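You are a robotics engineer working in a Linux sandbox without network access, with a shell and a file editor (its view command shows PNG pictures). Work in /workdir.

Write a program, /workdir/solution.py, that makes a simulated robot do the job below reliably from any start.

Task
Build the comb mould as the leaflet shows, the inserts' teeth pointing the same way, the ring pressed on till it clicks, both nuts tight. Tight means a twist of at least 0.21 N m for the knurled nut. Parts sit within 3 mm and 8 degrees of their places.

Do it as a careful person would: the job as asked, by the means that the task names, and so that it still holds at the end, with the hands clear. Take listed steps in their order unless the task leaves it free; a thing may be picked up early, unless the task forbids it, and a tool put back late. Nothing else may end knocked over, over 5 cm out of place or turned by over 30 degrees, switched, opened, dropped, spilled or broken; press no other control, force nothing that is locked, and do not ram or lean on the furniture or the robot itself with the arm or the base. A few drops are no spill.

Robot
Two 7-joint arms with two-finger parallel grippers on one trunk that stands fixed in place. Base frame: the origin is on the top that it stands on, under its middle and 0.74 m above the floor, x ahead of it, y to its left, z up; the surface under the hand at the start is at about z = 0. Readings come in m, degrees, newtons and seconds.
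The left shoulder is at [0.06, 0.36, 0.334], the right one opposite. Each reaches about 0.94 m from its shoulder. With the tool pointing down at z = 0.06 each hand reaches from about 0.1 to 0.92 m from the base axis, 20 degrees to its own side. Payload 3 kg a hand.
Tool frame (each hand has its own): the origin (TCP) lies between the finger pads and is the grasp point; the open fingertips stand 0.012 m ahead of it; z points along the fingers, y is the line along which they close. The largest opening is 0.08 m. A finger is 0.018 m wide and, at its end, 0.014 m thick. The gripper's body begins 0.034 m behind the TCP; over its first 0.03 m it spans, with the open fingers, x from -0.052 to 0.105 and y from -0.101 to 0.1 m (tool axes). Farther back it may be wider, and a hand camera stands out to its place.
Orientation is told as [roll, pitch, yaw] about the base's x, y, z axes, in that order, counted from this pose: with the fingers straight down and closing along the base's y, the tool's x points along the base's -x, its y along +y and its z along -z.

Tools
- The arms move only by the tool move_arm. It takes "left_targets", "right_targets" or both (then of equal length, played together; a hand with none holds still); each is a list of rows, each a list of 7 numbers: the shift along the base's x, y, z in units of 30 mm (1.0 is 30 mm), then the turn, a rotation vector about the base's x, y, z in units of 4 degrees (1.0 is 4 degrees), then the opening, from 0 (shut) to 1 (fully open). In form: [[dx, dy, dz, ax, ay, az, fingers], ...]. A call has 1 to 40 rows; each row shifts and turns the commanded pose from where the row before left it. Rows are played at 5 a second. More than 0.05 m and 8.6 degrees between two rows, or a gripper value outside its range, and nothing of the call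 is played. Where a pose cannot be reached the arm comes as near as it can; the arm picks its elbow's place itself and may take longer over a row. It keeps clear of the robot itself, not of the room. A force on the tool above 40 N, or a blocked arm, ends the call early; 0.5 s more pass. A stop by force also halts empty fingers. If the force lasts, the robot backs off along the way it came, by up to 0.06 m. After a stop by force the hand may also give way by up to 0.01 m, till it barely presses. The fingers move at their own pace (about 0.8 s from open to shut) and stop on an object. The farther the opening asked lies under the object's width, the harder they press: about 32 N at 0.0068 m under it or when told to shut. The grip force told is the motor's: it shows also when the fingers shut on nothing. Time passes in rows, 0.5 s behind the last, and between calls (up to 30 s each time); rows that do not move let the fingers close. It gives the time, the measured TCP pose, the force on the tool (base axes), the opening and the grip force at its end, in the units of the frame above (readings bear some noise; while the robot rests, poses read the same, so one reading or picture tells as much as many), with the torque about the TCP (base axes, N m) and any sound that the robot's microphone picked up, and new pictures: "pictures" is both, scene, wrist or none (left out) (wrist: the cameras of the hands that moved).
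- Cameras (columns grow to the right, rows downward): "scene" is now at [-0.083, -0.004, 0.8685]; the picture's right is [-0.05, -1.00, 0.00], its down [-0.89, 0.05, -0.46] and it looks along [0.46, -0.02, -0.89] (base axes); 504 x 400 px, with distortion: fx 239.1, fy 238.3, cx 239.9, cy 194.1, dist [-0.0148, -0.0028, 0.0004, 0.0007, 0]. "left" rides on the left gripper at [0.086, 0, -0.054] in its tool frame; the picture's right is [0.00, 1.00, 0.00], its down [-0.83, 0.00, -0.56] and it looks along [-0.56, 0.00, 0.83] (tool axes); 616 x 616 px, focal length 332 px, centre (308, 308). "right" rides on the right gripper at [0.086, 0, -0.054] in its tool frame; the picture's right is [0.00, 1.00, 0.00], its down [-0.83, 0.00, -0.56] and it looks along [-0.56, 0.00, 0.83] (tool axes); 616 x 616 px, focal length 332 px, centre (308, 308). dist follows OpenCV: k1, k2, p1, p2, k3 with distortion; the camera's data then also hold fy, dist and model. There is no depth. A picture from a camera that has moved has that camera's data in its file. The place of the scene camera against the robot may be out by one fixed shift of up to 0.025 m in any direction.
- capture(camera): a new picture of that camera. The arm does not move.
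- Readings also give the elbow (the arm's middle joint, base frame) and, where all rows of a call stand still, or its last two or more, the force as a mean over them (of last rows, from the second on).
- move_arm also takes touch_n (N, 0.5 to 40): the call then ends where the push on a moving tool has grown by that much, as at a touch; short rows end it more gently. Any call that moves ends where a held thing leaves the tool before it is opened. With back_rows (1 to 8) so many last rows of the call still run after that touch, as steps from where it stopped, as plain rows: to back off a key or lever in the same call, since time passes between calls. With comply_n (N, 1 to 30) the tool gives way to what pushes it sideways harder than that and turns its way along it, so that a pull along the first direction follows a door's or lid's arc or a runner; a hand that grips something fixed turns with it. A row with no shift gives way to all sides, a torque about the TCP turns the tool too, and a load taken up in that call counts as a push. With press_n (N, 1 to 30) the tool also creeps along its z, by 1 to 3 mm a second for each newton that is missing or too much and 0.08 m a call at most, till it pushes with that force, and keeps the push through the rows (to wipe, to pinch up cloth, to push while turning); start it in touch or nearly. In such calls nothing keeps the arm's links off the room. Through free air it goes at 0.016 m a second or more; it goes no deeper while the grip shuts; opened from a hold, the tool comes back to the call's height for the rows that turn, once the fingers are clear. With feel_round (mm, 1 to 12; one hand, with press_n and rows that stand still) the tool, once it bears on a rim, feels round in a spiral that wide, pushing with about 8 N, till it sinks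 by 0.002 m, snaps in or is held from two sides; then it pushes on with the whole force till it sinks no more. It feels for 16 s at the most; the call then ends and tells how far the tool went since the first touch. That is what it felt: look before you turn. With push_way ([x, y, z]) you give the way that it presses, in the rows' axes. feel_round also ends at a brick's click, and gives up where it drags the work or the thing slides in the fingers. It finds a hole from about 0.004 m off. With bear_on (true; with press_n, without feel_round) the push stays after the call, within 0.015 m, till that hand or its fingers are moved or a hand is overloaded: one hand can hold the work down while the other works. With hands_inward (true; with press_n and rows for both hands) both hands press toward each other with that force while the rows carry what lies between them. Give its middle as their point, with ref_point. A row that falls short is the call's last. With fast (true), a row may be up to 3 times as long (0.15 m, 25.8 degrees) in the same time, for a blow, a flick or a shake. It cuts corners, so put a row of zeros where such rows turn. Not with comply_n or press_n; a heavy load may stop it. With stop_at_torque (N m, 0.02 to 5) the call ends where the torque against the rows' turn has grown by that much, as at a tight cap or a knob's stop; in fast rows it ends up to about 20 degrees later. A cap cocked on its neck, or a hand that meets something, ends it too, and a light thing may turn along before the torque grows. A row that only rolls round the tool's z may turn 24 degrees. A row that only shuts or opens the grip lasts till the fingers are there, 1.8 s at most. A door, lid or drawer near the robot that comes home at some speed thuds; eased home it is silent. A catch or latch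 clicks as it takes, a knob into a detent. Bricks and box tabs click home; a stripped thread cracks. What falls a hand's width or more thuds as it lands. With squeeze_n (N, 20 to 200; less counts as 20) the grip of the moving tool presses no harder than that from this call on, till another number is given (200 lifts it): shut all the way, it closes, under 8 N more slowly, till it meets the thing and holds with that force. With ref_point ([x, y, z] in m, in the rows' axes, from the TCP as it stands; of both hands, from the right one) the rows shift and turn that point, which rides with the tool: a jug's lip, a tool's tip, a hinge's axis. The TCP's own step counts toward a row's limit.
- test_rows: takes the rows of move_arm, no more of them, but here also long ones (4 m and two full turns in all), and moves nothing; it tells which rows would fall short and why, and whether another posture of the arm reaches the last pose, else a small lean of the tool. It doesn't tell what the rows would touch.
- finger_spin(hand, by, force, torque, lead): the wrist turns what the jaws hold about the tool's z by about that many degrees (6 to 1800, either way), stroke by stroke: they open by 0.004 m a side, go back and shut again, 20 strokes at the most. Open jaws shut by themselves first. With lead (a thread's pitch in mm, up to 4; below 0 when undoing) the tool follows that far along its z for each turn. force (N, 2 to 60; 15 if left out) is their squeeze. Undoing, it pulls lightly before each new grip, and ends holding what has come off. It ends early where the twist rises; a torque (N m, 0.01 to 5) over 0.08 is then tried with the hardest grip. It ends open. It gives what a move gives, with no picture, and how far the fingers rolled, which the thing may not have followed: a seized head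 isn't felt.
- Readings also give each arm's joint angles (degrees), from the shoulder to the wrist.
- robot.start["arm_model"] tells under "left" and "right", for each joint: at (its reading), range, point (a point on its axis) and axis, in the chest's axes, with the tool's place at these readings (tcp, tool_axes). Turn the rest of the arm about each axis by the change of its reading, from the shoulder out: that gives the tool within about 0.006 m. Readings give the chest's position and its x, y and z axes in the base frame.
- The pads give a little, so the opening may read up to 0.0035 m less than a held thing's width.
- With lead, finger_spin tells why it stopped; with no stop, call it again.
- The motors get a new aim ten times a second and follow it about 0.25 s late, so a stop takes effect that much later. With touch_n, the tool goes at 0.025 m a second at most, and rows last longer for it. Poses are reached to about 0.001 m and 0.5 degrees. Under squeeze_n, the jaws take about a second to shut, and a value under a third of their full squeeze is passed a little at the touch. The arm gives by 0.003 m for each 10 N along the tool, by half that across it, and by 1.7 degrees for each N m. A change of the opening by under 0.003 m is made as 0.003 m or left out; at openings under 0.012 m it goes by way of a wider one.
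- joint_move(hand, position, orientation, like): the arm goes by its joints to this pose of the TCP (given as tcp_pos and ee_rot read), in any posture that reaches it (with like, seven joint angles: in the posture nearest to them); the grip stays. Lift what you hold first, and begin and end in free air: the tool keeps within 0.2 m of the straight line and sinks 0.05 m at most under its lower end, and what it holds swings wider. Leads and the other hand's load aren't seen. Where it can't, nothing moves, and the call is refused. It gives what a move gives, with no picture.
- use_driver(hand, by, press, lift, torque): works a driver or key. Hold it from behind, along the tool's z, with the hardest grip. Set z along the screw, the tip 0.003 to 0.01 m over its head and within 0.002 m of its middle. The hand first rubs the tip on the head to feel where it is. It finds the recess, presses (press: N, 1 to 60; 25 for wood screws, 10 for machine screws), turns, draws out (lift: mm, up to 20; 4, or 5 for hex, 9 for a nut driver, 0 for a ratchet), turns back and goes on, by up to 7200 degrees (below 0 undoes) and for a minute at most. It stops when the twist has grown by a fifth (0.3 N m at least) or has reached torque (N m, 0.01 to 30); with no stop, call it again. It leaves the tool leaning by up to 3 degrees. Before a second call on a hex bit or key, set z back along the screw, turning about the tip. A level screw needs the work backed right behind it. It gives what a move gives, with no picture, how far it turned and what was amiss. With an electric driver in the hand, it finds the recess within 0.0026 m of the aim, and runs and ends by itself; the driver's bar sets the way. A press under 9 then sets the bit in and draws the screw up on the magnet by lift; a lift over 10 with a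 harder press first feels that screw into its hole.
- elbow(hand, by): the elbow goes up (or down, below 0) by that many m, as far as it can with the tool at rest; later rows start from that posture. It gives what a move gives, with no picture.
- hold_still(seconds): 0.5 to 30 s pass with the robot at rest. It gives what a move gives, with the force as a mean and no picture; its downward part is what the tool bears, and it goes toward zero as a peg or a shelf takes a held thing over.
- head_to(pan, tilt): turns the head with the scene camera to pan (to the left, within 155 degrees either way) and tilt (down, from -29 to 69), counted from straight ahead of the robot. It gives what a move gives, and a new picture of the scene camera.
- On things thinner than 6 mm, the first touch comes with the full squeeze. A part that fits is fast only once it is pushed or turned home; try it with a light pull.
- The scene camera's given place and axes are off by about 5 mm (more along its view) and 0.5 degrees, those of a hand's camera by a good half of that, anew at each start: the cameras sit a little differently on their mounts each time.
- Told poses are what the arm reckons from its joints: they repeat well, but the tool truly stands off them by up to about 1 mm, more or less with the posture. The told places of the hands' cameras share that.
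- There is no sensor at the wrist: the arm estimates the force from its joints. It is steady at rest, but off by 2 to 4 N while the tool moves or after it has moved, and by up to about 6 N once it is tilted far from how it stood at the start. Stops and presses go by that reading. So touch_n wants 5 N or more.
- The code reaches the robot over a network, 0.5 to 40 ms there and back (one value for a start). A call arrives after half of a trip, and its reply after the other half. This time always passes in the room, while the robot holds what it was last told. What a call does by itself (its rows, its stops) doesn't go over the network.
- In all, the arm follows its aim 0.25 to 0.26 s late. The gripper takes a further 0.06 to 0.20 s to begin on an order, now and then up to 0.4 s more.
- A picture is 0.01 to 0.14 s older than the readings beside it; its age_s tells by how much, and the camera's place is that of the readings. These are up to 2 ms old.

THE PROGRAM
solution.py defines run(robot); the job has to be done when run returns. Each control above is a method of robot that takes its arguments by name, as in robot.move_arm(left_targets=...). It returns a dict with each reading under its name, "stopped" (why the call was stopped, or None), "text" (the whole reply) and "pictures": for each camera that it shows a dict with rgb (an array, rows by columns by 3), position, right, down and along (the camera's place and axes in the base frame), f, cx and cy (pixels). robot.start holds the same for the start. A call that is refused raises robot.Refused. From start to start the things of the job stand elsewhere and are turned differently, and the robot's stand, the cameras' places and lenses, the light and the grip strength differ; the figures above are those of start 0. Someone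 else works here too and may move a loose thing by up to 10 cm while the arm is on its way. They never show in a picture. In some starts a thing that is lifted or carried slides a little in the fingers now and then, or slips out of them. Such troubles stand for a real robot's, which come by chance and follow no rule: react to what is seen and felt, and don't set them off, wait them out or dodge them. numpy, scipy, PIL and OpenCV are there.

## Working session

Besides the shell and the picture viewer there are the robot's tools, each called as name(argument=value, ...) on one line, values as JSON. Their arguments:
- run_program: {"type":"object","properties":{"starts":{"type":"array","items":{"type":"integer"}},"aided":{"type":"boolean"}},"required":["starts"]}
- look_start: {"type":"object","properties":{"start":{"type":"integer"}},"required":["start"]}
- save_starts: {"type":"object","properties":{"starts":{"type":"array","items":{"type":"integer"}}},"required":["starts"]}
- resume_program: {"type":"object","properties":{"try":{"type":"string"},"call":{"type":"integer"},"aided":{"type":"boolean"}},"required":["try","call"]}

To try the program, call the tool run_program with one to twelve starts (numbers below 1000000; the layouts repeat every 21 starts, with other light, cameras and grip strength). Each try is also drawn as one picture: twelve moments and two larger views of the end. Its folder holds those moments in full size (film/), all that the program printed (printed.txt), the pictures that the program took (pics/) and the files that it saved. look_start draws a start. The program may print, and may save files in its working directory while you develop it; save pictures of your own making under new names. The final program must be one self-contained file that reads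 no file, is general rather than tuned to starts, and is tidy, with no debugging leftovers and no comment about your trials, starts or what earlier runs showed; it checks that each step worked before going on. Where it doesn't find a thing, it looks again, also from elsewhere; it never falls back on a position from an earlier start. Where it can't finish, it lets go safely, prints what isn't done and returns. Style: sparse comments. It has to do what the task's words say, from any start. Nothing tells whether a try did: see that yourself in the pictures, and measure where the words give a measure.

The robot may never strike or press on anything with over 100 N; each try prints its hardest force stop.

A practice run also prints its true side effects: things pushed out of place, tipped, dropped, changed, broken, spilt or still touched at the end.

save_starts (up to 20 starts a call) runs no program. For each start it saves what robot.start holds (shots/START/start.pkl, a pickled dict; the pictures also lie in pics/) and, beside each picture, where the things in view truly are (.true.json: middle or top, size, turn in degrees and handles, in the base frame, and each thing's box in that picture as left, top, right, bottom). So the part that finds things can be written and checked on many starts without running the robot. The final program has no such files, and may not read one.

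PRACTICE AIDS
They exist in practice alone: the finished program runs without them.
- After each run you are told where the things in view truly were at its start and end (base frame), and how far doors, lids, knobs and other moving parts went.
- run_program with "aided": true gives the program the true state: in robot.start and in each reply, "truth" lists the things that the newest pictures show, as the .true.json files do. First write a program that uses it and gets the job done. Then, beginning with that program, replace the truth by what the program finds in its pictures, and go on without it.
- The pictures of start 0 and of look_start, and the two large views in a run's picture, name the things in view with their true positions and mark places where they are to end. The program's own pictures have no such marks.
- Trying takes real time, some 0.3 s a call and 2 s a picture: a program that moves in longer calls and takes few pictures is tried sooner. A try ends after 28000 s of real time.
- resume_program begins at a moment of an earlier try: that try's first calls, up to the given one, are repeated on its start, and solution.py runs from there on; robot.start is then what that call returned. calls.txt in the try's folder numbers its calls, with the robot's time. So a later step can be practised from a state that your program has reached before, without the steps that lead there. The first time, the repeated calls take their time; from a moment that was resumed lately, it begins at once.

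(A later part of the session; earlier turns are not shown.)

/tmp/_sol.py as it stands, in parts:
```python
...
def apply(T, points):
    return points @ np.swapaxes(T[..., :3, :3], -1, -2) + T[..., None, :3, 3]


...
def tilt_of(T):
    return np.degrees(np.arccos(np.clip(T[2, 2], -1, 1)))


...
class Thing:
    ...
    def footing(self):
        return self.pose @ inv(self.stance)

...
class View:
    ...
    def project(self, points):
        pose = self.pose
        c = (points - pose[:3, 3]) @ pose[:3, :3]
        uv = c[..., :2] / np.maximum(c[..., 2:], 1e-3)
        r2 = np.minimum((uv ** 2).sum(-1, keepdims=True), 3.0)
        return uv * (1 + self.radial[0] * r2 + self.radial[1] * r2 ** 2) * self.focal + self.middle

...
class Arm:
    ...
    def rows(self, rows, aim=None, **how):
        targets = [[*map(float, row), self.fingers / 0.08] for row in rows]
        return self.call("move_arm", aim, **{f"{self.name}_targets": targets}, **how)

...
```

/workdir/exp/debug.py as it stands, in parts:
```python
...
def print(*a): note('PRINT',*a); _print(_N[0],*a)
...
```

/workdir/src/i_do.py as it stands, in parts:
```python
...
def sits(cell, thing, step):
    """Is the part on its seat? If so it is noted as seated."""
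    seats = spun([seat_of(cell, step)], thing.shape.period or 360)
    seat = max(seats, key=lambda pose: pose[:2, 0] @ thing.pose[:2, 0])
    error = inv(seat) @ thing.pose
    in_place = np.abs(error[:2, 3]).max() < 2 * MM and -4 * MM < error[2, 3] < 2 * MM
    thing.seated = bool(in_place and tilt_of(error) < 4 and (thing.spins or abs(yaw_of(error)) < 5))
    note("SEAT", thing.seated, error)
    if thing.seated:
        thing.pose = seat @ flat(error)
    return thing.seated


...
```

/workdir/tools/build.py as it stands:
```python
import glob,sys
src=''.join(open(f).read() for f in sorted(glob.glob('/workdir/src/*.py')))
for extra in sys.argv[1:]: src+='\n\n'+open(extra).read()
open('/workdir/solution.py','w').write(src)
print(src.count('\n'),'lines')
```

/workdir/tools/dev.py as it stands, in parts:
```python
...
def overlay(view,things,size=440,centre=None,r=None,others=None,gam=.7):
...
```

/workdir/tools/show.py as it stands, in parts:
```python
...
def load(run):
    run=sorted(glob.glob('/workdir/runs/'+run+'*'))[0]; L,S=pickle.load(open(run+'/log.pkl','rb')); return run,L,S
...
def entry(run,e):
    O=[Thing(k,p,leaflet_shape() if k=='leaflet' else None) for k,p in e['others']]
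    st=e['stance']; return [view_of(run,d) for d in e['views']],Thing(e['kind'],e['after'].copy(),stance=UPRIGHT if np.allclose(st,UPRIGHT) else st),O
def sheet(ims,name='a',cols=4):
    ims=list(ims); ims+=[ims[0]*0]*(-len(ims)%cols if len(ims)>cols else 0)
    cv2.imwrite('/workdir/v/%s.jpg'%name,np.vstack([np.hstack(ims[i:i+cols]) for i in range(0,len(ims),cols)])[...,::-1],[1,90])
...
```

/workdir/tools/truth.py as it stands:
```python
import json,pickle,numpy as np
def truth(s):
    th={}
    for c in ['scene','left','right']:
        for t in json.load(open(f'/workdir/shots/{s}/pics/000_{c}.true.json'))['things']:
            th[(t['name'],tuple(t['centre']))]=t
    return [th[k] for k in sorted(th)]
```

```bash
cd /workdir/tools; cat show.py; python - <<'E'
import pickle
for r in ('049_start181','049_start172','049_start169'):
    L=pickle.load(open('/workdir/runs/%s/log.pkl'%r,'rb'))[0]
    print(r,[(l['call'],round(l['rating'],2),len(l['views'])) for l in L if l['kind']=='sprue' and l['rating']>.5])
E
```

```text
from dev import *
def load(run):
    run=sorted(glob.glob('/workdir/runs/'+run+'*'))[0]; L,S=pickle.load(open(run+'/log.pkl','rb')); return run,L,S
def pic_of(run,call):
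    calls=[int(l.split()[0]) for l in open(run+'/calls.txt') if 'capture' in l]
    files=[f for f in sorted(glob.glob(run+'/pics/*.png'),key=lambda f:int(f.split('/')[-1].split('_')[0])) if '/000_' not in f]
    return cv2.imread(files[calls.index(call)-len(calls)])[...,::-1]
def view_of(run,d):
    e=Eye(); e.error=d['error'].copy(); e.sighted=e.error.copy(); t=d['told']
    v=View(dict(right=t[:3,0],down=t[:3,1],along=t[:3,2],position=t[:3,3],f=d['focal'][0],fy=d['focal'][1],cx=d['middle'][0]+.5,cy=d['middle'][1]+.5,rgb=pic_of(run,d['call'])),e,d['mount'])
    v.blind=d['blind']; v.call=d['call']; return v
def entry(run,e):
    O=[Thing(k,p,leaflet_shape() if k=='leaflet' else None) for k,p in e['others']]
    st=e['stance']; return [view_of(run,d) for d in e['views']],Thing(e['kind'],e['after'].copy(),stance=UPRIGHT if np.allclose(st,UPRIGHT) else st),O
def sheet(ims,name='a',cols=4):
    ims=list(ims); ims+=[ims[0]*0]*(-len(ims)%cols if len(ims)>cols else 0)
    cv2.imwrite('/workdir/v/%s.jpg'%name,np.vstack([np.hstack(ims[i:i+cols]) for i in range(0,len(ims),cols)])[...,::-1],[1,90])
if __name__=='__main__':
    run,L,S=load(sys.argv[1]); ims=[]
    for a in sys.argv[2:]:
        c,k,*o=a.split(':'); e=[e for e in L if e['call']==int(c) and e['kind']==k][-1]
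        V,t,O=entry(run,e)
        if 'b' in o: t.pose=e['before']
        for v in V if 'a' in o else V[-1:]:
            im=overlay(v,[t],400,others=O); cv2.putText(im,'%s %.2f'%(a,e['rating']),(3,16),0,.55,(255,255,0),2); ims.append(im)
    sheet(ims)
049_start181 [(533, np.float64(0.53), 2), (533, np.float64(0.53), 2), (533, np.float64(0.53), 2), (533, np.float64(0.51), 2), (558, np.float64(0.54), 5), (558, np.float64(0.67), 1), (558, np.float64(0.51), 3), (628, np.float64(0.56), 5), (628, np.float64(0.56), 5), (635, np.float64(0.55), 2), (660, np.float64(0.71), 3), (660, np.float64(0.51), 3), (676, np.float64(0.7), 2), (684, np.float64(0.64), 1), (696, np.float64(0.77), 3), (706, np.float64(0.74), 3), (720, np.float64(0.75), 4), (754, np.float64(0.64), 3)]
049_start172 [(524, np.float64(0.71), 3), (524, np.float64(0.69), 3), (524, np.float64(0.68), 3), (524, np.float64(0.68), 3), (524, np.float64(0.71), 3), (524, np.float64(0.72), 3), (524, np.float64(0.72), 3), (531, np.float64(0.79), 2), (548, np.float64(0.66), 2), (570, np.float64(0.57), 3), (570, np.float64(0.57), 3), (570, np.float64(0.56), 3), (570, np.float64(0.56), 3), (603, np.float64(0.51), 5), (603, np.float64(0.51), 5), (674, np.float64(0.53), 5), (674, np.float64(0.52), 5), (681, np.float64(0.72), 2), (702, np.float64(0.74), 3), (702, np.float64(0.58), 3), (718, np.float64(0.78), 2), (727, np.float64(0.68), 1), (739, np.float64(0.81), 3), (749, np.float64(0.81), 3), (765, np.float64(0.81), 4), (779, np.float64(0.74), 3)]
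049_start169 [(548, np.float64(0.61), 2), (574, np.float64(0.69), 2), (593, np.float64(0.57), 4), (593, np.float64(0.56), 4), (593, np.float64(0.57), 4), (625, np.float64(0.55), 5), (625, np.float64(0.56), 5), (625, np.float64(0.56), 5), (625, np.float64(0.61), 3), (625, np.float64(0.56), 5), (625, np.float64(0.56), 5), (625, np.float64(0.56), 5), (706, np.float64(0.59), 5), (706, np.float64(0.59), 5), (706, np.float64(0.59), 5), (706, np.float64(0.59), 5), (713, np.float64(0.73), 2), (735, np.float64(0.62), 3), (735, np.float64(0.51), 3), (735, np.float64(0.62), 3), (735, np.float64(0.58), 3), (735, np.float64(0.59), 3), (735, np.float64(0.58), 3), (735, np.float64(0.62), 3), (735, np.float64(0.54), 3), (735, np.float64(0.62), 3), (735, np.float64(0.54), 3), (735, np.float64(0.57), 3), (735, np.float64(0.62), 3), (735, np.float64(0.57), 3), (735, np.float64(0.62), 3), (735, np.float64(0.55), 3), (735, np.float64(0.62), 3), (735, np.float64(0.58), 3), (735, np.float64(0.62), 3), (751, np.float64(0.7), 2), (760, np.float64(0.65), 1), (772, np.float64(0.77), 3), (799, np.float64(0.77), 3), (814, np.float64(0.76), 4), (828, np.float64(0.61), 3)]
```

```bash
cd /workdir/tools; cat > t_tmp.py <<'E'
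from show import *
ims=[]
for r,c in (('049_start181',635),('049_start172',681),('049_start169',713)):
    run,L,S=load(r); e=[e for e in L if e['call']==c and e['kind']=='sprue'][-1]; V,t,O=entry(run,e)
    print(r,tilt_of(t.pose),t.footing[:3,3]*1e3)
    for v in V:
        ims+=[overlay(v,[t],330,others=O)]
    for v in V[-1:]:
        t2=copy.copy(t); t2.shape=copy.copy(t.shape); 
        uv=v.project(apply(t.pose,t.shape.rows[:,:3])); cc=(uv.max(0)+uv.min(0))/2; rr=np.ptp(uv,axis=0).max()/2+22; s=165/rr
        M=np.array([[-s,0,165+s*cc[0]],[0,-s,165+s*cc[1]]]); ims.append(cv2.warpAffine(v.rgb,M,(330,330),flags=cv2.INTER_CUBIC))
sheet(ims,cols=3)
E
python t_tmp.py; grep -n "def overlay" -A14 dev.py
```

```text
049_start181 62.97029940714789 [ 613.48 -234.48   -0.13]
049_start172 62.98418450554986 [451.92 -25.45   0.23]
049_start169 62.97423951100483 [627.96  99.45   0.15]
14:def overlay(view,things,size=440,centre=None,r=None,others=None,gam=.7):
15-    t=centre or things[0]
16-    uv=view.project(apply(t.pose,t.shape.rows[:,:3])); uv=np.clip(uv,0,615); c=(uv.max(0)+uv.min(0))/2
17-    r=r or np.ptp(uv,axis=0).max()/2+10; s=size/2/r
18-    M=np.array([[-s,0,size/2+s*c[0]],[0,-s,size/2+s*c[1]]])
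19-    im=cv2.warpAffine(view.rgb,M,(size,size),flags=cv2.INTER_CUBIC); im=(255*(im/255.)**gam).astype('u1')
20-    for th in things:
21-        p,_,_=outline(view,th,things if others is None else others)
22-        for q in view.project(apply(th.pose,p))@M[:,:2].T+M[:,2]: cv2.circle(im,tuple((q*16).astype(int)),14,(255,0,255),-1,cv2.LINE_AA,4)
23-    return im
24-def load_survey(f):
25-    start,data=pickle.load(open(f,'rb'))
26-    class R: pass
27-    R.start=start; c=Cell(R); arms={a.name:a for a in c.arms}; V=[]; T={}
28-    for t in start.get('truth',[]): T[(t['name'],tuple(t['centre']))]=t
```

View /workdir/v/a.jpg

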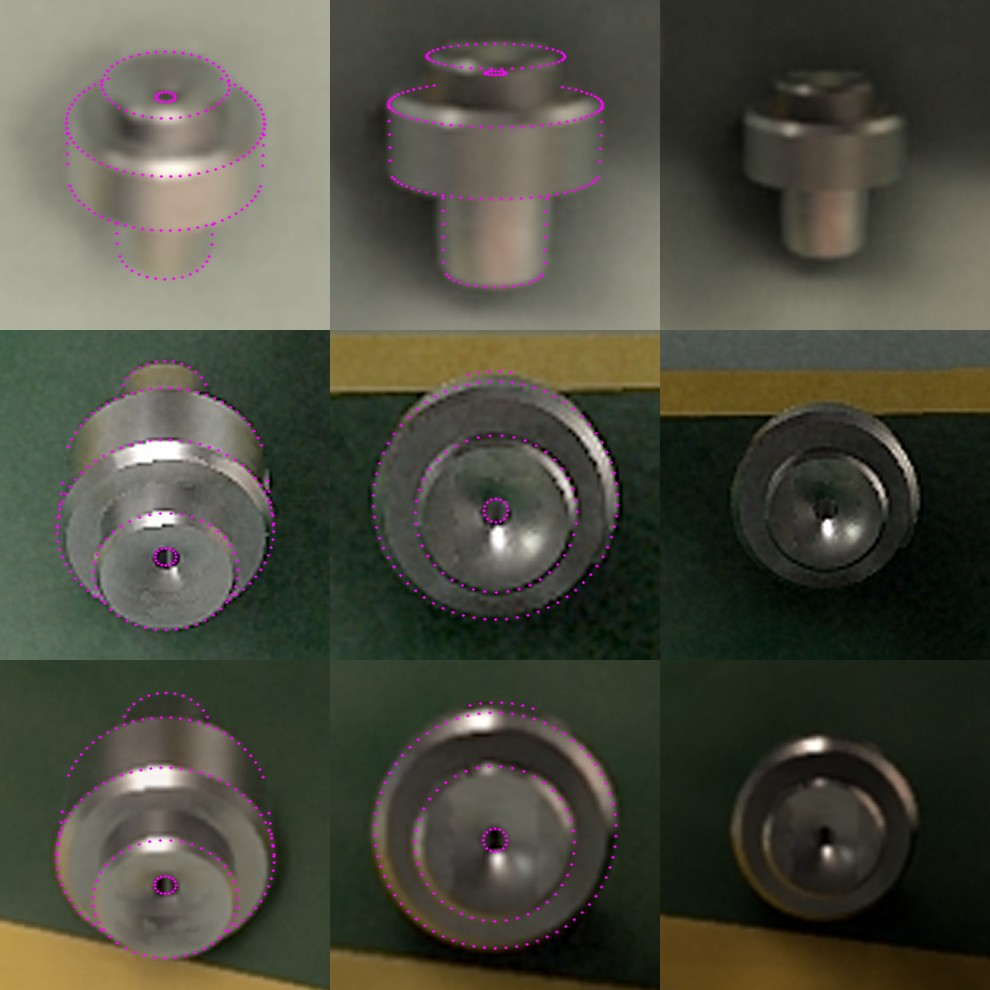

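```bash
cd /workdir; sed -i 's/np.abs(error\[:2, 3\]).max() < 2 \* MM and -4/np.hypot(*error[:2, 3]) < 2.6 * MM and -4/' src/i_do.py; grep -n "in_place =" src/i_do.py; cat tools/multi.py exp/onestep.py exp/stocks.py exp/drop.py
```

```text
223:    in_place = np.hypot(*error[:2, 3]) < 2.6 * MM and -4 * MM < error[2, 3] < 2 * MM
# multi.py RUN:CALL ... [extra.py]: one solution.py that resumes from any of these checkpoints (told apart by robot time)
import sys,pickle,base64,subprocess,glob
R={}
for a in sys.argv[1:]:
    if a.endswith('.py'): continue
    run,call=a.split(':'); run=sorted(glob.glob('/workdir/runs/'+run+'*'))[0]; call=int(call)
    t=[float(l.split()[1]) for l in open(run+'/calls.txt') if l.split()[0]==str(call)][0]
    R[t]=base64.b64encode(pickle.dumps((call,pickle.load(open(run+'/log.pkl','rb'))[1][call]))).decode(); print(run.split('/')[-1],call,t)
subprocess.run(['python','/workdir/tools/build.py','/workdir/exp/debug.py']+[a for a in sys.argv[1:] if a.endswith('.py')])
open('/workdir/solution.py','a').write('''
_ALL=%r
_run2=run
def run(robot):
    global _RESUME
    _RESUME=_ALL[min(_ALL,key=lambda t:abs(t-robot.start['time_s']))]; _run2(robot)
'''%R)

def _experiment(cell,S): build(cell,STEPS[S['step']:S['step']+1])
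_STOCK=[0]
_stock=Cell.take_stock
def _ts(self,views,spots,least):
    lost=[t for t in self.things if t.lost]
    data=dict(spots=spots,lost=[(t.kind,t.pose) for t in lost],others=[(t.kind,t.pose,t.stance,t.seated) for t in self.obstacles()],
        views=[dict(_pack(v),jpg=cv2.imencode('.jpg',v.rgb,[1,97])[1]) for v in views])
    data['truth']=[_TRUTH.get(v.call) for v in views]
    _stock(self,views,spots,least)
    data['after']=[(t.kind,t.pose,t.stance,t.lost) for t in lost]
    for t in lost:
        if not t.lost: note('FOUND',t.kind,'stance',round(tilt_of(t.stance)),'lean',round(tilt_of(t.footing)),(inv(self.base.pose)@t.footing)[:3,3]*1e3)
    if _STOCK[0]<40: pickle.dump(data,open('stock_%04d.pkl'%_N[0],'wb')); _STOCK[0]+=1
Cell.take_stock=_ts

# test fixture: lets parts go on the way, to practise the recovery
_DROPPED=set(); _STOCK=[0]
_KINDS=None
_bring=bring_over
def bring_over(cell,plan,step,views):
    arm,th=plan.grasp.arm,plan.thing
    rng=np.random.default_rng(int(abs(cell.arms[0].eye.error[0])*1e9)+STEPS.index(step)+100*len(_DROPPED))
    if id(th) not in _DROPPED and (_KINDS is None or th.kind in _KINDS) and rng.random()<_SHARE:
        _DROPPED.add(id(th)); arm.rise()
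        goal=tool_over_seat(cell,plan,step,OVER_STUDS-step.z*MM); sp=cell.space(arm)
        for i in range(40):
            d=turn(z=rng.uniform(0,360))[:3,0]; r=rng.uniform(.02,.17); v=rng.uniform(.01,.035)
            z=0 if r<.12 else -rng.uniform(0,.04)
            P=np.array([shift(*(d*(r+v*(2-k))+Z*z))@goal for k in range(6)]); q,ok=arm.chain.solve(P)
            if ok.all() and sp.room(q,arm.boxes()).min()>.012 and abs(q[:,2]).max()<.1: break
        else: return _bring(cell,plan,step,views)
        arm.travel(q[0]); w=(arm.grasp.width+.008)/.08
        arm.load=None; arm.fingers=w*.08
        arm.call('move_arm',None,**{arm.name+'_targets':[[*map(float,-d*v/.03),0,0,0,0 if k<2 else w] for k in range(5)]})
        th.pose=P[2]@arm.grip; note('SLIP test',th.kind,(inv(cell.base.pose)@th.pose)[:3,3]*1e3,v*5)
        cell.lose(th,'was let go')
    return _bring(cell,plan,step,views)
_stock=Cell.take_stock
def _ts(self,views,spots,least):
    lost=[t for t in self.things if t.lost]
    data=dict(spots=spots,lost=[(t.kind,t.pose) for t in lost],others=[(t.kind,t.pose,t.stance,t.seated) for t in self.obstacles()],
        views=[dict(_pack(v),jpg=cv2.imencode('.jpg',v.rgb,[1,97])[1]) for v in views])
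    data['truth']=[_TRUTH.get(v.call) for v in views]
    _stock(self,views,spots,least)
    data['after']=[(t.kind,t.pose,t.stance,t.lost) for t in lost]
    for t in lost:
        if not t.lost: note('FOUND',t.kind,'stance',round(tilt_of(t.stance)),'lean',round(tilt_of(t.footing)),(inv(self.base.pose)@t.footing)[:3,3]*1e3)
    if _STOCK[0]<40: pickle.dump(data,open('stock_%04d.pkl'%_N[0],'wb')); _STOCK[0]+=1
Cell.take_stock=_ts
_look_for=Cell.look_for
_FAILS=[0]
def _lf(self,thing,more):
    r=_look_for(self,thing,more); _FAILS[0]+=not r
    if _FAILS[0]>1: print("can't be found"); raise SystemExit
    return r
Cell.look_for=_lf
_work_free=work_free
def work_free(cell,thing):
    try: _work_free(cell,thing)
    except Trouble as t:
        if 'no hand' in str(t): print('no hand'); raise SystemExit
        raise
_SHARE=0.5
```

```bash
cd /workdir; python tools/multi.py 042_start45:287 042_start63:397 042_start57:874 042_start50:215 /workdir/exp/onestep.py /workdir/exp/stocks.py
```

```text
2207 lines
042_start45 287 431.8
042_start63 397 597.2
042_start57 874 1306.0
042_start50 215 324.5
```

resume_program(try="042_start45", call=287, aided=true)

```text
start 45: the program ran to its end; ended at 1106 s after 258 calls; force stops 0; side effects: none; picture: runs/050_start45/film.png
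truly, at the start (base frame, m): mould base middle [0.525, 0.013, 0.049], turned 172.0 degrees; ejector plate middle [0.159, -0.091, 0.024], turned 94.0 degrees; spacer block middle [0.499, 0.145, 0.016], turned 108.0 degrees; spacer block middle [0.328, 0.01, 0.016], turned -122.0 degrees; return spring middle [0.518, -0.092, 0.011], turned 45.0 degrees; cavity plate middle [0.273, 0.141, 0.008], turned 12.0 degrees; brass comb insert middle [0.449, -0.153, 0.007], turned -93.0 degrees; copper comb insert middle [0.075, 0.088, 0.007], turned -17.0 degrees; guide bush middle [0.445, -0.085, 0.007], turned -85.0 degrees; guide bush middle [0.784, -0.044, 0.007], turned -95.0 degrees; top plate middle [0.798, 0.279, 0.01], turned 136.0 degrees; locating ring middle [0.84, -0.179, 0.006], turned 73.0 degrees; knurled nut middle [0.678, 0.118, 0.008], turned -162.0 degrees; knurled nut middle [0.673, -0.134, 0.008], turned -27.0 degrees; leaflet middle [0.443, 0.324, 0.133], turned -3.0 degrees; bush stand middle [0.795, 0.035, 0.007], turned 0.0 degrees
truly, at the end (base frame, m): mould base middle [0.524, 0.012, 0.049], turned 173.0 degrees; ejector plate middle [0.524, 0.012, 0.04], turned 172.0 degrees; spacer block middle [0.59, 0.004, 0.032], turned 173.0 degrees; return spring middle [0.487, 0.018, 0.037], turned -35.0 degrees; spacer block middle [0.459, 0.02, 0.032], turned 174.0 degrees; return spring middle [0.53, -0.105, 0.011], turned 120.0 degrees; cavity plate middle [0.273, 0.141, 0.008], turned 12.0 degrees; brass comb insert middle [0.449, -0.153, 0.007], turned -93.0 degrees; copper comb insert middle [0.075, 0.088, 0.007], turned -17.0 degrees; guide bush middle [0.373, -0.065, 0.007], turned -8.0 degrees; guide bush middle [0.784, -0.044, 0.007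], turned -95.0 degrees; top plate middle [0.798, 0.279, 0.01], turned 136.0 degrees; sprue bush middle [0.334, 0.015, 0.012], turned -131.0 degrees; locating ring middle [0.84, -0.179, 0.006], turned 73.0 degrees; knurled nut middle [0.678, 0.118, 0.008], turned -162.0 degrees; knurled nut middle [0.673, -0.134, 0.008], turned -27.0 degrees
365 Trying again: the spring or something near it was in the fingers' way.
388 Trying again: the spring or something near it was in the fingers' way.
409 Trying again: the spring or something near it was in the fingers' way.
433 Trying again: the spring or something near it was in the fingers' way.
454 Trying again: the spring or something near it was in the fingers' way.
477 Trying again: the spring or something near it was in the fingers' way.
545 The mould is built.
done ['cop', 'bra', 'top', 'sta', 'cav', 'nut', 'nut', 'rin', 'spr', 'bus', 'bus', 'spr'] []
real s 1243
```

resume_program(try="042_start63", call=397, aided=true)

```text
start 63: the program ran to its end; ended at 1147 s after 232 calls; force stops 0; side effects: none; picture: runs/051_start63/film.png
truly, at the start (base frame, m): mould base middle [0.519, 0.04, 0.049], turned -178.0 degrees; ejector plate middle [0.407, -0.223, 0.024], turned -178.0 degrees; spacer block middle [0.211, -0.082, 0.016], turned -74.0 degrees; return spring middle [0.52, -0.074, 0.011], turned 135.0 degrees; spacer block middle [0.109, 0.061, 0.016], turned 150.0 degrees; return spring middle [0.33, -0.048, 0.011], turned -49.0 degrees; cavity plate middle [0.302, 0.121, 0.008], turned -180.0 degrees; brass comb insert middle [0.303, -0.28, 0.007], turned -52.0 degrees; copper comb insert middle [0.143, 0.202, 0.007], turned -67.0 degrees; guide bush middle [0.782, -0.06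, 0.007], turned 174.0 degrees; guide bush middle [0.355, 0.015, 0.007], turned -70.0 degrees; top plate middle [0.74, 0.259, 0.01], turned 100.0 degrees; sprue bush middle [0.625, -0.064, 0.012], turned 4.0 degrees; locating ring middle [0.858, -0.048, 0.006], turned 21.0 degrees; knurled nut middle [0.819, 0.053, 0.008], turned 150.0 degrees; knurled nut middle [0.41, -0.114, 0.008], turned -156.0 degrees
truly, at the end (base frame, m): mould base middle [0.519, 0.04, 0.049], turned -178.0 degrees; ejector plate middle [0.519, 0.039, 0.04], turned -178.0 degrees; spacer block middle [0.453, 0.038, 0.032], turned 2.0 degrees; return spring middle [0.556, 0.04, 0.037], turned 110.0 degrees; spacer block middle [0.585, 0.041, 0.032], turned -178.0 degrees; return spring middle [0.48, 0.038, 0.037], turned -103.0 degrees; cavity plate middle [0.519, 0.039, 0.056], turned -178.0 degrees; brass comb insert middle [0.303, -0.28, 0.007], turned -52.0 degrees; copper comb insert middle [0.143, 0.202, 0.007], turned -67.0 degrees; guide bush middle [0.782, -0.06, 0.007], turned 174.0 degrees; guide bush middle [0.323, 0.015, 0.007], turned -90.0 degrees; top plate middle [0.559, -0.184, 0.01], turned -150.0 degrees; sprue bush middle [0.52, -0.105, 0.012], turned 20.0 degrees; locating ring middle [0.858, -0.048, 0.006], turned 21.0 degrees; knurled nut middle [0.819, 0.053, 0.008], turned 150.0 degrees; knurled nut middle [0.41, -0.114, 0.008], turned -156.0 degrees
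629 The mould is built.
done ['cop', 'bra', 'top', 'sta', 'nut', 'nut', 'rin', 'bus', 'bus', 'spr'] []
real s 499
```

```bash
cd /workdir/runs; grep -vE "DEVIATES|recognise|checkpoint" 050_start45/notes.txt | cut -c1-170 | head -70;  grep -vE "DEVIATES|recognise|checkpoint" 051_start63/notes.txt | cut -c1-170 | head -40
```

```text
302 453s FOUND spring stance 0 lean 1 [-41.3  20.   26.6]
302 453s SEAT False (-3.4 20.3 0.6|1.4 0.4 6.5)
302 453s == sprue clear right 0.8
310 493s see sprue 0.75 [389.2   4.3  -0.6]
313 497s held 20.8 22
318 510s put down -0.395 [333.8  15.    0. ]
320 514s == bush clear right 0.8
328 555s see bush 0.80 [445.4 -84.6  -0.3]
331 559s held 15 16
336 568s put down -0.319 [373. -65.   0.]
338 571s == spring clear right 0.8
346 608s see spring 0.77 [518.3 -91.9  -0.3]
349 612s held 15.2 16
354 622s put down -0.184 [ 530.1 -105.1    0. ]
356 624s == spring clear right 4.6
363 660s see spring 0.76 [486.6  38.3  26.2]
365 665s PRINT Trying again: the spring or something near it was in the fingers' way.
378 687s FOUND spring stance 0 lean 1 [-41.4  20.7  26.6]
378 687s SEAT False (-3.4 21.0 0.6|0.7 0.8 6.2)
378 687s == spring clear left 4.3
386 727s see spring 0.75 [486.3  38.7  25.7]
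388 731s PRINT Trying again: the spring or something near it was in the fingers' way.
400 749s FOUND spring stance 0 lean 2 [-41.2  21.1  26.5]
400 749s SEAT False (-3.3 21.4 0.5|1.8 0.2 5.8)
400 749s == spring clear right 5.2
407 786s see spring 0.74 [486.9  38.9  26. ]
409 791s PRINT Trying again: the spring or something near it was in the fingers' way.
423 814s FOUND spring stance 0 lean 2 [-41.4  21.   26.4]
423 814s SEAT False (-3.4 21.3 0.4|1.8 0.5 4.8)
423 814s == spring clear left 5
431 854s see spring 0.75 [486.2  38.9  26.1]
433 859s PRINT Trying again: the spring or something near it was in the fingers' way.
445 877s FOUND spring stance 0 lean 2 [-41.6  20.9  26.5]
445 877s SEAT False (-3.6 21.2 0.5|1.9 0.9 6.3)
445 877s == spring clear right 6
452 914s see spring 0.76 [486.2  39.5  25.2]
454 919s PRINT Trying again: the spring or something near it was in the fingers' way.
467 941s FOUND spring stance 0 lean 2 [-41.3  20.7  26.6]
467 941s SEAT False (-3.4 20.9 0.6|1.6 1.5 6.7)
467 941s == spring clear left 5.5
475 982s see spring 0.71 [486.6  38.8  25.5]
477 987s PRINT Trying again: the spring or something near it was in the fingers' way.
489 1004s FOUND spring stance 0 lean 2 [-41.   21.   26.4]
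489 1004s SEAT False (-3.1 21.3 0.4|2.0 0.3 5.2)
489 1004s == spring clear right 7.2
496 1041s see spring 0.76 [487.3  39.   26. ]
499 1047s held 15 16
503 1056s put down -1.05 [530.2 134.9   0. ]
505 1059s == spring direct right 7.5 0.018
516 1070s base 0.79 (-0.2 -0.3 0.1|-0.0 -0.0 0.6)
516 1070s host 0.92 (-0.3 0.3 16.0|0.0 0.0 178.9)
523 1078s see spring 0.80 [529.9 137.3  -0.5]
526 1082s held 15.2 16
532 1092s base 0.79 (-0.0 0.0 0.1|0.0 0.0 0.0)
532 1092s host 0.91 (-0.3 0.2 16.0|0.0 0.0 178.9)
532 1092s grip 0.48  (0.1 0.1 -0.0|0.0 -0.7 0.0)
534 1095s down [-0.3  0.1 18.1] [ 0.9 -0.3  0.8]
544 1103s base 0.79 (0.1 -0.1 -0.3|0.0 0.0 -0.0)
544 1103s host 0.91 (-0.3 0.3 16.0|0.0 0.0 179.0)
544 1103s seen 0.74
544 1103s SEAT True (-0.2 0.1 -1.3|0.4 -0.1 0.3)
545 1106s PRINT The mould is built.
416 631s FOUND cavity stance 90 lean 31 [84.3 62.9  4.3]
416 631s SEAT False (-82.6 -41.5 -23.9|58.7 -2.4 -4.2)
416 631s == shove cavity [-69.9   3.3   0. ] True
423 671s see cavity 0.74 [600.9  83.4  24.2]
439 703s FOUND cavity stance 0 lean 19 [32.  59.4 11.3]
439 703s SEAT False (-32.0 -59.4 -36.7|18.8 0.7 -4.6)
439 703s == top clear left 2.5
446 740s see top 0.98 [739.5 259.   -0. ]
449 746s held 55.9 56
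455 758s put down 0.463 [ 558.5 -185.6    0. ]
457 762s == bush clear left 0.9
465 779s see bush 0.85 [355.1  14.8  -0.2]
468 784s held 15.1 16
472 790s put down -0.0879 [322.8  14.5   0. ]
474 793s == sprue clear left 0.6
482 811s see sprue 0.70 [624.6 -64.6  -0.1]
485 816s held 20.5 22
490 824s put down -0.278 [ 519.3 -105.6    0. ]
492 826s == shove cavity [ 1.6 35.   0. ] False
500 846s see cavity 0.87 [549.7  99.6  11.3]
522 891s FOUND cavity stance 0 lean 0 [34.6 77.3  0.1]
522 891s SEAT False (-34.6 -77.3 -47.9|-0.0 -0.0 -4.3)
522 891s == shove cavity [-129.9    5.5    0. ] True
532 935s see cavity 0.91 [551.1 117.6  -0.1]
548 967s FOUND cavity stance 0 lean 0 [-90.4  88.4   0.3]
548 967s SEAT False (90.4 -88.4 -47.7|-0.0 0.0 -4.5)
548 967s == shove cavity [-129.9    6.     0. ] False
556 1006s see cavity 0.88 [426.  124.6   0.1]
570 1034s FOUND cavity stance 0 lean 0 [-215.6   96.5    0.2]
570 1034s SEAT False (-215.6 96.5 -47.8|-0.0 -0.0 -2.5)
570 1034s == shove cavity [ -0.4 -35.    0. ] True
574 1064s see cavity 0.87 [300.9 128.6   0.2]
590 1088s FOUND cavity stance 0 lean 0 [-216.    63.9    0.4]
590 1088s SEAT False (-216.0 63.9 -47.6|-0.0 0.0 -2.6)
590 1088s == cavity direct right 1.2 0
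600 1108s base 0.80 (0.1 -0.2 0.0|0.0 0.0 -0.0)
607 1114s see cavity 0.85 [301.2  96.2   0.2]
610 1120s held 55.9 56
616 1127s base 0.81 (-0.1 0.0 0.0|0.0 0.0 -0.0)
616 1127s grip 0.82  (-0.1 -0.1 -0.0|0.1 0.1 -0.0)
```

```bash
cd /workdir; sed -i 's/^_SHARE=0.5/_SHARE=0.35/' exp/drop.py; python tools/build.py exp/debug.py exp/drop.py
```

```text
2239 lines
```

run_program(starts=[44,48,51,53,55,58,60,62], aided=true)

```text
start 44: the program ran to its end; ended at 1794 s after 994 calls; force stops 0; side effects: cm wide was dropped, not set down; cm riser0 was dropped, not set down; cm top was dropped, not set down; picture: runs/052_start44/film.png
truly, at the start (base frame, m): mould base middle [0.446, 0.169, 0.049], turned -90.0 degrees; ejector plate middle [0.314, 0.197, 0.024], turned -41.0 degrees; spacer block middle [0.507, 0.309, 0.016], turned 66.0 degrees; return spring middle [0.372, 0.382, 0.011], turned 40.0 degrees; spacer block middle [0.239, 0.425, 0.016], turned -31.0 degrees; return spring middle [0.565, 0.211, 0.011], turned -44.0 degrees; cavity plate middle [0.494, 0.402, 0.008], turned -9.0 degrees; brass comb insert middle [0.346, 0.44, 0.007], turned -96.0 degrees; copper comb insert middle [0.256, 0.312, 0.007], turned -116.0 degrees; guide bush middle [0.484, -0.058, 0.007], turned -1.0 degrees; guide bush middle [0.407, -0.001, 0.007], turned -64.0 degrees; top plate middle [0.566, -0.132, 0.01], turned 95.0 degrees; sprue bush middle [0.437, -0.258, 0.012], turned 13.0 degrees; locating ring middle [0.485, 0.02, 0.006], turned -104.0 degrees; knurled nut middle [0.266, -0.001, 0.008], turned 113.0 degrees; knurled nut middle [0.322, 0.07, 0.008], turned 107.0 degrees
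truly, at the end (base frame, m): mould base middle [0.445, 0.169, 0.049], turned -90.0 degrees; ejector plate middle [0.445, 0.169, 0.04], turned -90.0 degrees; spacer block middle [0.445, 0.235, 0.032], turned -90.0 degrees; spacer block middle [0.445, 0.103, 0.032], turned -90.0 degrees; cavity plate middle [0.445, 0.169, 0.056], turned -90.0 degrees; brass comb insert middle [0.445, 0.194, 0.065], turned -90.0 degrees; copper comb insert middle [0.445, 0.144, 0.065], turned -90.0 degrees; guide bush middle [0.445, 0.103, 0.071], turned -107.0 degrees; guide bush middle [0.445, 0.235, 0.071], turned 178.0 degrees; top plate middle [0.445, 0.17, 0.074], turned 90.0 degrees; locating ring middle [0.445, 0.17, 0.09], turned 171.0 degrees; knurled nut middle [0.445, 0.103, 0.092], turned 32.0 degrees; knurled nut middle [0.445, 0.235, 0.092], turned -37.0 degrees
100 Trying again: the spacer was let go.
408 Trying again: the brass was let go.
631 Trying again: the top was let go.
994 The mould is built.
done ['sta'] []
real s 1939

start 48: the program ran to its end; ended at 2564 s after 1342 calls; force stops 0; side effects: none; picture: runs/052_start48/film.png
truly, at the start (base frame, m): mould base middle [0.362, 0.047, 0.049], turned 130.0 degrees; ejector plate middle [0.524, 0.31, 0.024], turned -169.0 degrees; spacer block middle [0.355, 0.373, 0.016], turned 33.0 degrees; return spring middle [0.247, -0.016, 0.011], turned 144.0 degrees; spacer block middle [0.628, 0.351, 0.016], turned -163.0 degrees; return spring middle [0.324, 0.201, 0.011], turned 87.0 degrees; cavity plate middle [0.605, 0.196, 0.008], turned 23.0 degrees; brass comb insert middle [0.245, 0.331, 0.007], turned -146.0 degrees; copper comb insert middle [0.778, 0.23, 0.007],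 turned -75.0 degrees; guide bush middle [0.502, 0.084, 0.007], turned 140.0 degrees; top plate middle [0.255, -0.141, 0.01], turned -133.0 degrees; sprue bush middle [0.201, 0.186, 0.012], turned -66.0 degrees; locating ring middle [0.253, -0.278, 0.006], turned 101.0 degrees; knurled nut middle [0.176, -0.004, 0.008], turned -92.0 degrees; knurled nut middle [0.403, -0.247, 0.008], turned -177.0 degrees; leaflet middle [0.602, -0.074, 0.133], turned -133.0 degrees
truly, at the end (base frame, m): mould base middle [0.362, 0.047, 0.049], turned 129.0 degrees; ejector plate middle [0.362, 0.047, 0.04], turned 129.0 degrees; spacer block middle [0.404, -0.005, 0.032], turned -51.0 degrees; spacer block middle [0.32, 0.098, 0.032], turned -50.0 degrees; cavity plate middle [0.362, 0.047, 0.056], turned -51.0 degrees; top plate middle [0.362, 0.046, 0.074], turned -51.0 degrees; sprue bush middle [0.362, 0.045, 0.084], turned -144.0 degrees; locating ring middle [0.362, 0.046, 0.09], turned 146.0 degrees; knurled nut middle [0.32, 0.098, 0.092], turned 69.0 degrees; knurled nut middle [0.404, -0.004, 0.092], turned -127.0 degrees
124 Trying again: the spacer was let go.
270 Trying again: the spring was let go.
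433 Trying again: the copper was let go.
594 Trying again: the top was let go.
779 Trying again: the sprue was let go.
1021 Trying again: the ring was let go.
1056 Trying again: the ring has slid too far in the fingers.
1237 Trying again: the nut was let go.
1342 The mould is built.
done ['sta'] []
real s 3557

start 51: the program ran to its end; ended at 2419 s after 1223 calls; force stops 0; side effects: none; picture: runs/052_start51/film.png
truly, at the start (base frame, m): mould base middle [0.621, 0.052, 0.049], turned -83.0 degrees; ejector plate middle [0.379, 0.034, 0.024], turned 177.0 degrees; spacer block middle [0.215, 0.11, 0.016], turned -9.0 degrees; return spring middle [0.497, -0.061, 0.011], turned 109.0 degrees; spacer block middle [0.269, -0.196, 0.016], turned -47.0 degrees; cavity plate middle [0.393, 0.15, 0.008], turned 14.0 degrees; brass comb insert middle [0.325, -0.081, 0.007], turned 133.0 degrees; copper comb insert middle [0.137, 0.18, 0.007], turned -81.0 degrees; guide bush middle [0.869, -0.052, 0.007], turned -106.0 degrees; guide bush middle [0.513, -0.116, 0.007], turned -41.0 degrees; top plate middle [0.851, 0.147, 0.01], turned -170.0 degrees; sprue bush middle [0.788, -0.03, 0.012], turned 166.0 degrees; locating ring middle [0.84, -0.107, 0.006], turned -160.0 degrees; knurled nut middle [0.62, -0.123, 0.008], turned 110.0 degrees; knurled nut middle [0.774, -0.088, 0.008], turned -157.0 degrees; leaflet middle [0.505, 0.336, 0.133], turned 1.0 degrees
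truly, at the end (base frame, m): mould base middle [0.62, 0.052, 0.049], turned -83.0 degrees; ejector plate middle [0.62, 0.052, 0.04], turned 97.0 degrees; spacer block middle [0.612, 0.117, 0.032], turned 97.0 degrees; spacer block middle [0.628, -0.014, 0.032], turned 96.0 degrees; cavity plate middle [0.62, 0.051, 0.056], turned 97.0 degrees; guide bush middle [0.628, -0.014, 0.071], turned 70.0 degrees; top plate middle [0.621, 0.051, 0.074], turned 97.0 degrees; sprue bush middle [0.62, 0.051, 0.084], turned 35.0 degrees; locating ring middle [0.621, 0.051, 0.09], turned 142.0 degrees; knurled nut middle [0.629, -0.014, 0.092], turned 158.0 degrees; knurled nut middle [0.612, 0.117, 0.092], turned -72.0 degrees
114 Trying again: the spacer was let go.
265 Trying again: the spring isn't where it was.
335 Trying again: the cavity was let go.
748 Trying again: the top was let go.
768 Trying again: the top or something near it was in the fingers' way.
1107 Trying again: the nut was let go.
1223 The mould is built.
done ['sta'] []
real s 2807

start 53: the program ran to its end; ended at 1786 s after 961 calls; force stops 0; side effects: none; picture: runs/052_start53/film.png
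truly, at the start (base frame, m): mould base middle [0.51, 0.053, 0.049], turned 5.0 degrees; ejector plate middle [0.49, -0.106, 0.024], turned -178.0 degrees; spacer block middle [0.22, -0.019, 0.016], turned 175.0 degrees; return spring middle [0.6, -0.098, 0.011], turned 39.0 degrees; spacer block middle [0.253, -0.101, 0.016], turned -17.0 degrees; cavity plate middle [0.131, 0.145, 0.008], turned 174.0 degrees; brass comb insert middle [0.29, -0.02, 0.007], turned 42.0 degrees; copper comb insert middle [0.323, 0.052, 0.007], turned 8.0 degrees; guide bush middle [0.899, 0.128, 0.007], turned -59.0 degrees; guide bush middle [0.833, 0.03, 0.007], turned -12.0 degrees; top plate middle [0.8, -0.098, 0.01], turned -148.0 degrees; sprue bush middle [0.746, 0.117, 0.012], turned 44.0 degrees; locating ring middle [0.634, 0.159, 0.006], turned -41.0 degrees; knurled nut middle [0.357, -0.12, 0.008], turned 81.0 degrees; knurled nut middle [0.499, 0.174, 0.008], turned 7.0 degrees; leaflet middle [0.437, 0.333, 0.133], turned 0.0 degrees
truly, at the end (base frame, m): mould base middle [0.51, 0.053, 0.049], turned 5.0 degrees; ejector plate middle [0.51, 0.053, 0.04], turned -175.0 degrees; spacer block middle [0.576, 0.059, 0.032], turned -175.0 degrees; spacer block middle [0.443, 0.047, 0.032], turned 5.0 degrees; cavity plate middle [0.51, 0.053, 0.056], turned 5.0 degrees; top plate middle [0.511, 0.053, 0.074], turned -175.0 degrees; sprue bush middle [0.511, 0.053, 0.084], turned -178.0 degrees; locating ring middle [0.511, 0.053, 0.09], turned 51.0 degrees; knurled nut middle [0.444, 0.047, 0.092], turned 67.0 degrees; knurled nut middle [0.575, 0.059, 0.092], turned 77.0 degrees
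156 Trying again: the ejector was let go.
499 Trying again: the bush was let go.
790 Trying again: the nut was let go.
961 The mould is built.
done ['sta'] []
real s 2014

start 55: the program ran to its end; ended at 7266 s after 2812 calls; force stops 1, the hardest at 40 N; side effects: none; picture: runs/052_start55/film.png
truly, at the start (base frame, m): mould base middle [0.37, -0.068, 0.049], turned 48.0 degrees; ejector plate middle [0.353, -0.254, 0.024], turned -30.0 degrees; spacer block middle [0.09, 0.064, 0.016], turned -155.0 degrees; return spring middle [0.516, -0.066, 0.011], turned 154.0 degrees; spacer block middle [0.118, -0.178, 0.016], turned -123.0 degrees; cavity plate middle [0.328, 0.259, 0.008], turned 55.0 degrees; brass comb insert middle [0.124, 0.128, 0.007], turned 144.0 degrees; copper comb insert middle [0.287, 0.055, 0.007], turned -164.0 degrees; guide bush middle [0.425, -0.188, 0.007], turned 177.0 degrees; guide bush middle [0.48, -0.144, 0.007], turned 19.0 degrees; top plate middle [0.649, -0.274, 0.01], turned 140.0 degrees; sprue bush middle [0.647, -0.179, 0.012], turned 130.0 degrees; locating ring middle [0.486, -0.363, 0.006], turned 88.0 degrees; knurled nut middle [0.648, -0.404, 0.008], turned -29.0 degrees; knurled nut middle [0.517, -0.299, 0.008], turned 63.0 degrees; leaflet middle [0.6, 0.055, 0.133], turned -43.0 degrees
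truly, at the end (base frame, m): mould base middle [0.37, -0.068, 0.049], turned 48.0 degrees; ejector plate middle [0.37, -0.068, 0.04], turned 48.0 degrees; spacer block middle [0.326, -0.117, 0.032], turned 48.0 degrees; spacer block middle [0.414, -0.018, 0.032], turned 48.0 degrees; cavity plate middle [0.37, -0.068, 0.056], turned -132.0 degrees; guide bush middle [0.326, -0.117, 0.071], turned 103.0 degrees; top plate middle [0.371, -0.068, 0.074], turned -131.0 degrees; sprue bush middle [0.371, -0.068, 0.085], turned 24.0 degrees; locating ring middle [0.371, -0.068, 0.09], turned 40.0 degrees; knurled nut middle [0.414, -0.019, 0.092], turned 17.0 degrees; knurled nut middle [0.497, -0.152, 0.008], turned -3.0 degrees
342 Trying again: the brass didn't come between the fingers.
381 Trying again: the brass was let go.
506 Trying again: the bush was let go.
671 Trying again: the sprue was let go.
692 Trying again: the sprue or something near it was in the fingers' way.
710 Trying again: the sprue or something near it was in the fingers' way.
731 Trying again: the sprue or something near it was in the fingers' way.
752 Trying again: the sprue or something near it was in the fingers' way.
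1015 Trying again: the ring was let go.
1206 Trying again: the nut was let go.
1500 Trying again: the nut isn't on its seat.
1660 Trying again: the nut isn't on its seat.
1819 Trying again: the nut isn't on its seat.
1978 Trying again: the nut isn't on its seat.
2138 Trying again: the nut isn't on its seat.
2298 Trying again: the nut isn't on its seat.
2458 Trying again: the nut isn't on its seat.
2618 Trying again: the nut isn't on its seat.
2778 Trying again: the nut isn't on its seat.
2812 Not done: nut.
done ['sta', 'nut'] []
real s 9686

start 58: the program ran to its end; ended at 1792 s after 1019 calls; force stops 0; side effects: none; picture: runs/052_start58/film.png
truly, at the start (base frame, m): mould base middle [0.286, 0.079, 0.049], turned -47.0 degrees; ejector plate middle [0.403, 0.182, 0.024], turned 130.0 degrees; spacer block middle [0.289, 0.36, 0.016], turned -70.0 degrees; spacer block middle [0.439, 0.308, 0.016], turned 16.0 degrees; return spring middle [0.426, 0.082, 0.011], turned -116.0 degrees; cavity plate middle [0.639, 0.216, 0.008], turned 47.0 degrees; brass comb insert middle [0.195, 0.334, 0.007], turned -52.0 degrees; copper comb insert middle [0.524, 0.266, 0.007], turned 56.0 degrees; top plate middle [0.246, -0.134, 0.01], turned -137.0 degrees; locating ring middle [0.287, -0.285, 0.006], turned 8.0 degrees; knurled nut middle [0.117, 0.044, 0.008], turned -113.0 degrees; knurled nut middle [0.115, -0.221, 0.008], turned 1.0 degrees; leaflet middle [0.611, -0.074, 0.133], turned -134.0 degrees
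truly, at the end (base frame, m): mould base middle [0.285, 0.079, 0.049], turned -47.0 degrees; ejector plate middle [0.285, 0.079, 0.04], turned 133.0 degrees; spacer block middle [0.33, 0.031, 0.032], turned 133.0 degrees; spacer block middle [0.24, 0.127, 0.032], turned 133.0 degrees; cavity plate middle [0.285, 0.079, 0.056], turned 133.0 degrees; top plate middle [0.285, 0.078, 0.074], turned -47.0 degrees; sprue bush middle [0.285, 0.077, 0.084], turned 134.0 degrees; locating ring middle [0.285, 0.078, 0.09], turned -107.0 degrees; knurled nut middle [0.24, 0.127, 0.092], turned 80.0 degrees; knurled nut middle [0.33, 0.031, 0.092], turned -177.0 degrees
81 Trying again: the spacer was let go.
183 Trying again: the spacer slipped out.
368 Trying again: the cavity was let go.
493 Trying again: the copper was let go.
593 Trying again: the bush slipped out.
1019 The mould is built.
done ['sta'] []
real s 1931

start 60: the program ran to its end; ended at 1704 s after 942 calls; force stops 0; side effects: none; picture: runs/052_start60/film.png
truly, at the start (base frame, m): mould base middle [0.532, 0.03, 0.049], turned -5.0 degrees; ejector plate middle [0.546, -0.135, 0.024], turned 77.0 degrees; spacer block middle [0.525, 0.166, 0.016], turned 143.0 degrees; return spring middle [0.463, -0.123, 0.011], turned -155.0 degrees; spacer block middle [0.389, 0.06, 0.016], turned 11.0 degrees; return spring middle [0.24, -0.12, 0.011], turned -85.0 degrees; cavity plate middle [0.208, 0.149, 0.008], turned -173.0 degrees; brass comb insert middle [0.367, -0.082, 0.007], turned 128.0 degrees; copper comb insert middle [0.378, 0.137, 0.007], turned 59.0 degrees; guide bush middle [0.614, -0.053, 0.007], turned 123.0 degrees; guide bush middle [0.72, -0.052, 0.007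], turned -44.0 degrees; top plate middle [0.771, 0.124, 0.01], turned 5.0 degrees; sprue bush middle [0.688, 0.047, 0.012], turned 155.0 degrees; locating ring middle [0.881, 0.24, 0.006], turned -59.0 degrees; knurled nut middle [0.869, -0.103, 0.008], turned -149.0 degrees; knurled nut middle [0.603, 0.121, 0.008], turned -122.0 degrees
truly, at the end (base frame, m): mould base middle [0.532, 0.03, 0.049], turned -5.0 degrees; ejector plate middle [0.532, 0.031, 0.04], turned -4.0 degrees; spacer block middle [0.598, 0.025, 0.032], turned 175.0 degrees; spacer block middle [0.466, 0.036, 0.032], turned -5.0 degrees; cavity plate middle [0.532, 0.031, 0.056], turned -5.0 degrees; top plate middle [0.531, 0.031, 0.074], turned -5.0 degrees; sprue bush middle [0.586, 0.147, 0.01], turned -139.0 degrees; locating ring middle [0.881, 0.24, 0.006], turned -59.0 degrees; knurled nut middle [0.869, -0.103, 0.008], turned -149.0 degrees; knurled nut middle [0.603, 0.121, 0.008], turned -123.0 degrees; bush stand middle [0.795, 0.035, 0.007], turned 0.0 degrees
119 Trying again: the spacer was let go.
206 Trying again: the ejector was let go.
565 Trying again: the top was let go.
711 Trying again: the sprue was let go.
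726 Trying again: the sprue has moved a little.
729 Trying again: the sprue has moved a little.
732 Trying again: the sprue has moved a little.
840 Trying again: the sprue can't be found.
942 can't be found
done ['sta', 'nut', 'rin', 'nut', 'spr'] ['sprue']
real s 2899

start 62: the program ran to its end; ended at 1797 s after 970 calls; force stops 0; side effects: none; picture: runs/052_start62/film.png
truly, at the start (base frame, m): mould base middle [0.572, 0.034, 0.049], turned 2.0 degrees; ejector plate middle [0.374, -0.039, 0.024], turned -38.0 degrees; spacer block middle [0.123, -0.075, 0.016], turned -72.0 degrees; return spring middle [0.479, -0.135, 0.011], turned 164.0 degrees; spacer block middle [0.373, -0.131, 0.016], turned 51.0 degrees; cavity plate middle [0.176, 0.227, 0.008], turned -101.0 degrees; brass comb insert middle [0.457, 0.137, 0.007], turned -37.0 degrees; copper comb insert middle [0.2, -0.133, 0.007], turned 122.0 degrees; guide bush middle [0.412, 0.048, 0.007], turned -142.0 degrees; guide bush middle [0.846, 0.03, 0.007], turned -29.0 degrees; top plate middle [0.79, 0.187, 0.01], turned 95.0 degrees; sprue bush middle [0.605, -0.057, 0.012], turned 45.0 degrees; locating ring middle [0.741, -0.063, 0.006], turned -7.0 degrees; knurled nut middle [0.649, -0.155, 0.008], turned -152.0 degrees; knurled nut middle [0.564, 0.124, 0.008], turned 0.0 degrees; leaflet middle [0.497, 0.303, 0.133], turned 6.0 degrees
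truly, at the end (base frame, m): mould base middle [0.571, 0.033, 0.049], turned 1.0 degrees; ejector plate middle [0.571, 0.033, 0.04], turned -179.0 degrees; spacer block middle [0.637, 0.033, 0.032], turned 2.0 degrees; spacer block middle [0.505, 0.031, 0.032], turned -179.0 degrees; cavity plate middle [0.571, 0.033, 0.056], turned -179.0 degrees; top plate middle [0.571, 0.031, 0.074], turned -179.0 degrees; sprue bush middle [0.571, 0.032, 0.084], turned 135.0 degrees; locating ring middle [0.571, 0.031, 0.09], turned 40.0 degrees; knurled nut middle [0.505, 0.031, 0.092], turned 29.0 degrees; knurled nut middle [0.637, 0.034, 0.092], turned -94.0 degrees
347 Trying again: the copper isn't where it was.
378 Trying again: the copper was let go.
593 Trying again: the top was let go.
726 Trying again: the ring was let go.
970 The mould is built.
done ['sta'] []
real s 1856
```

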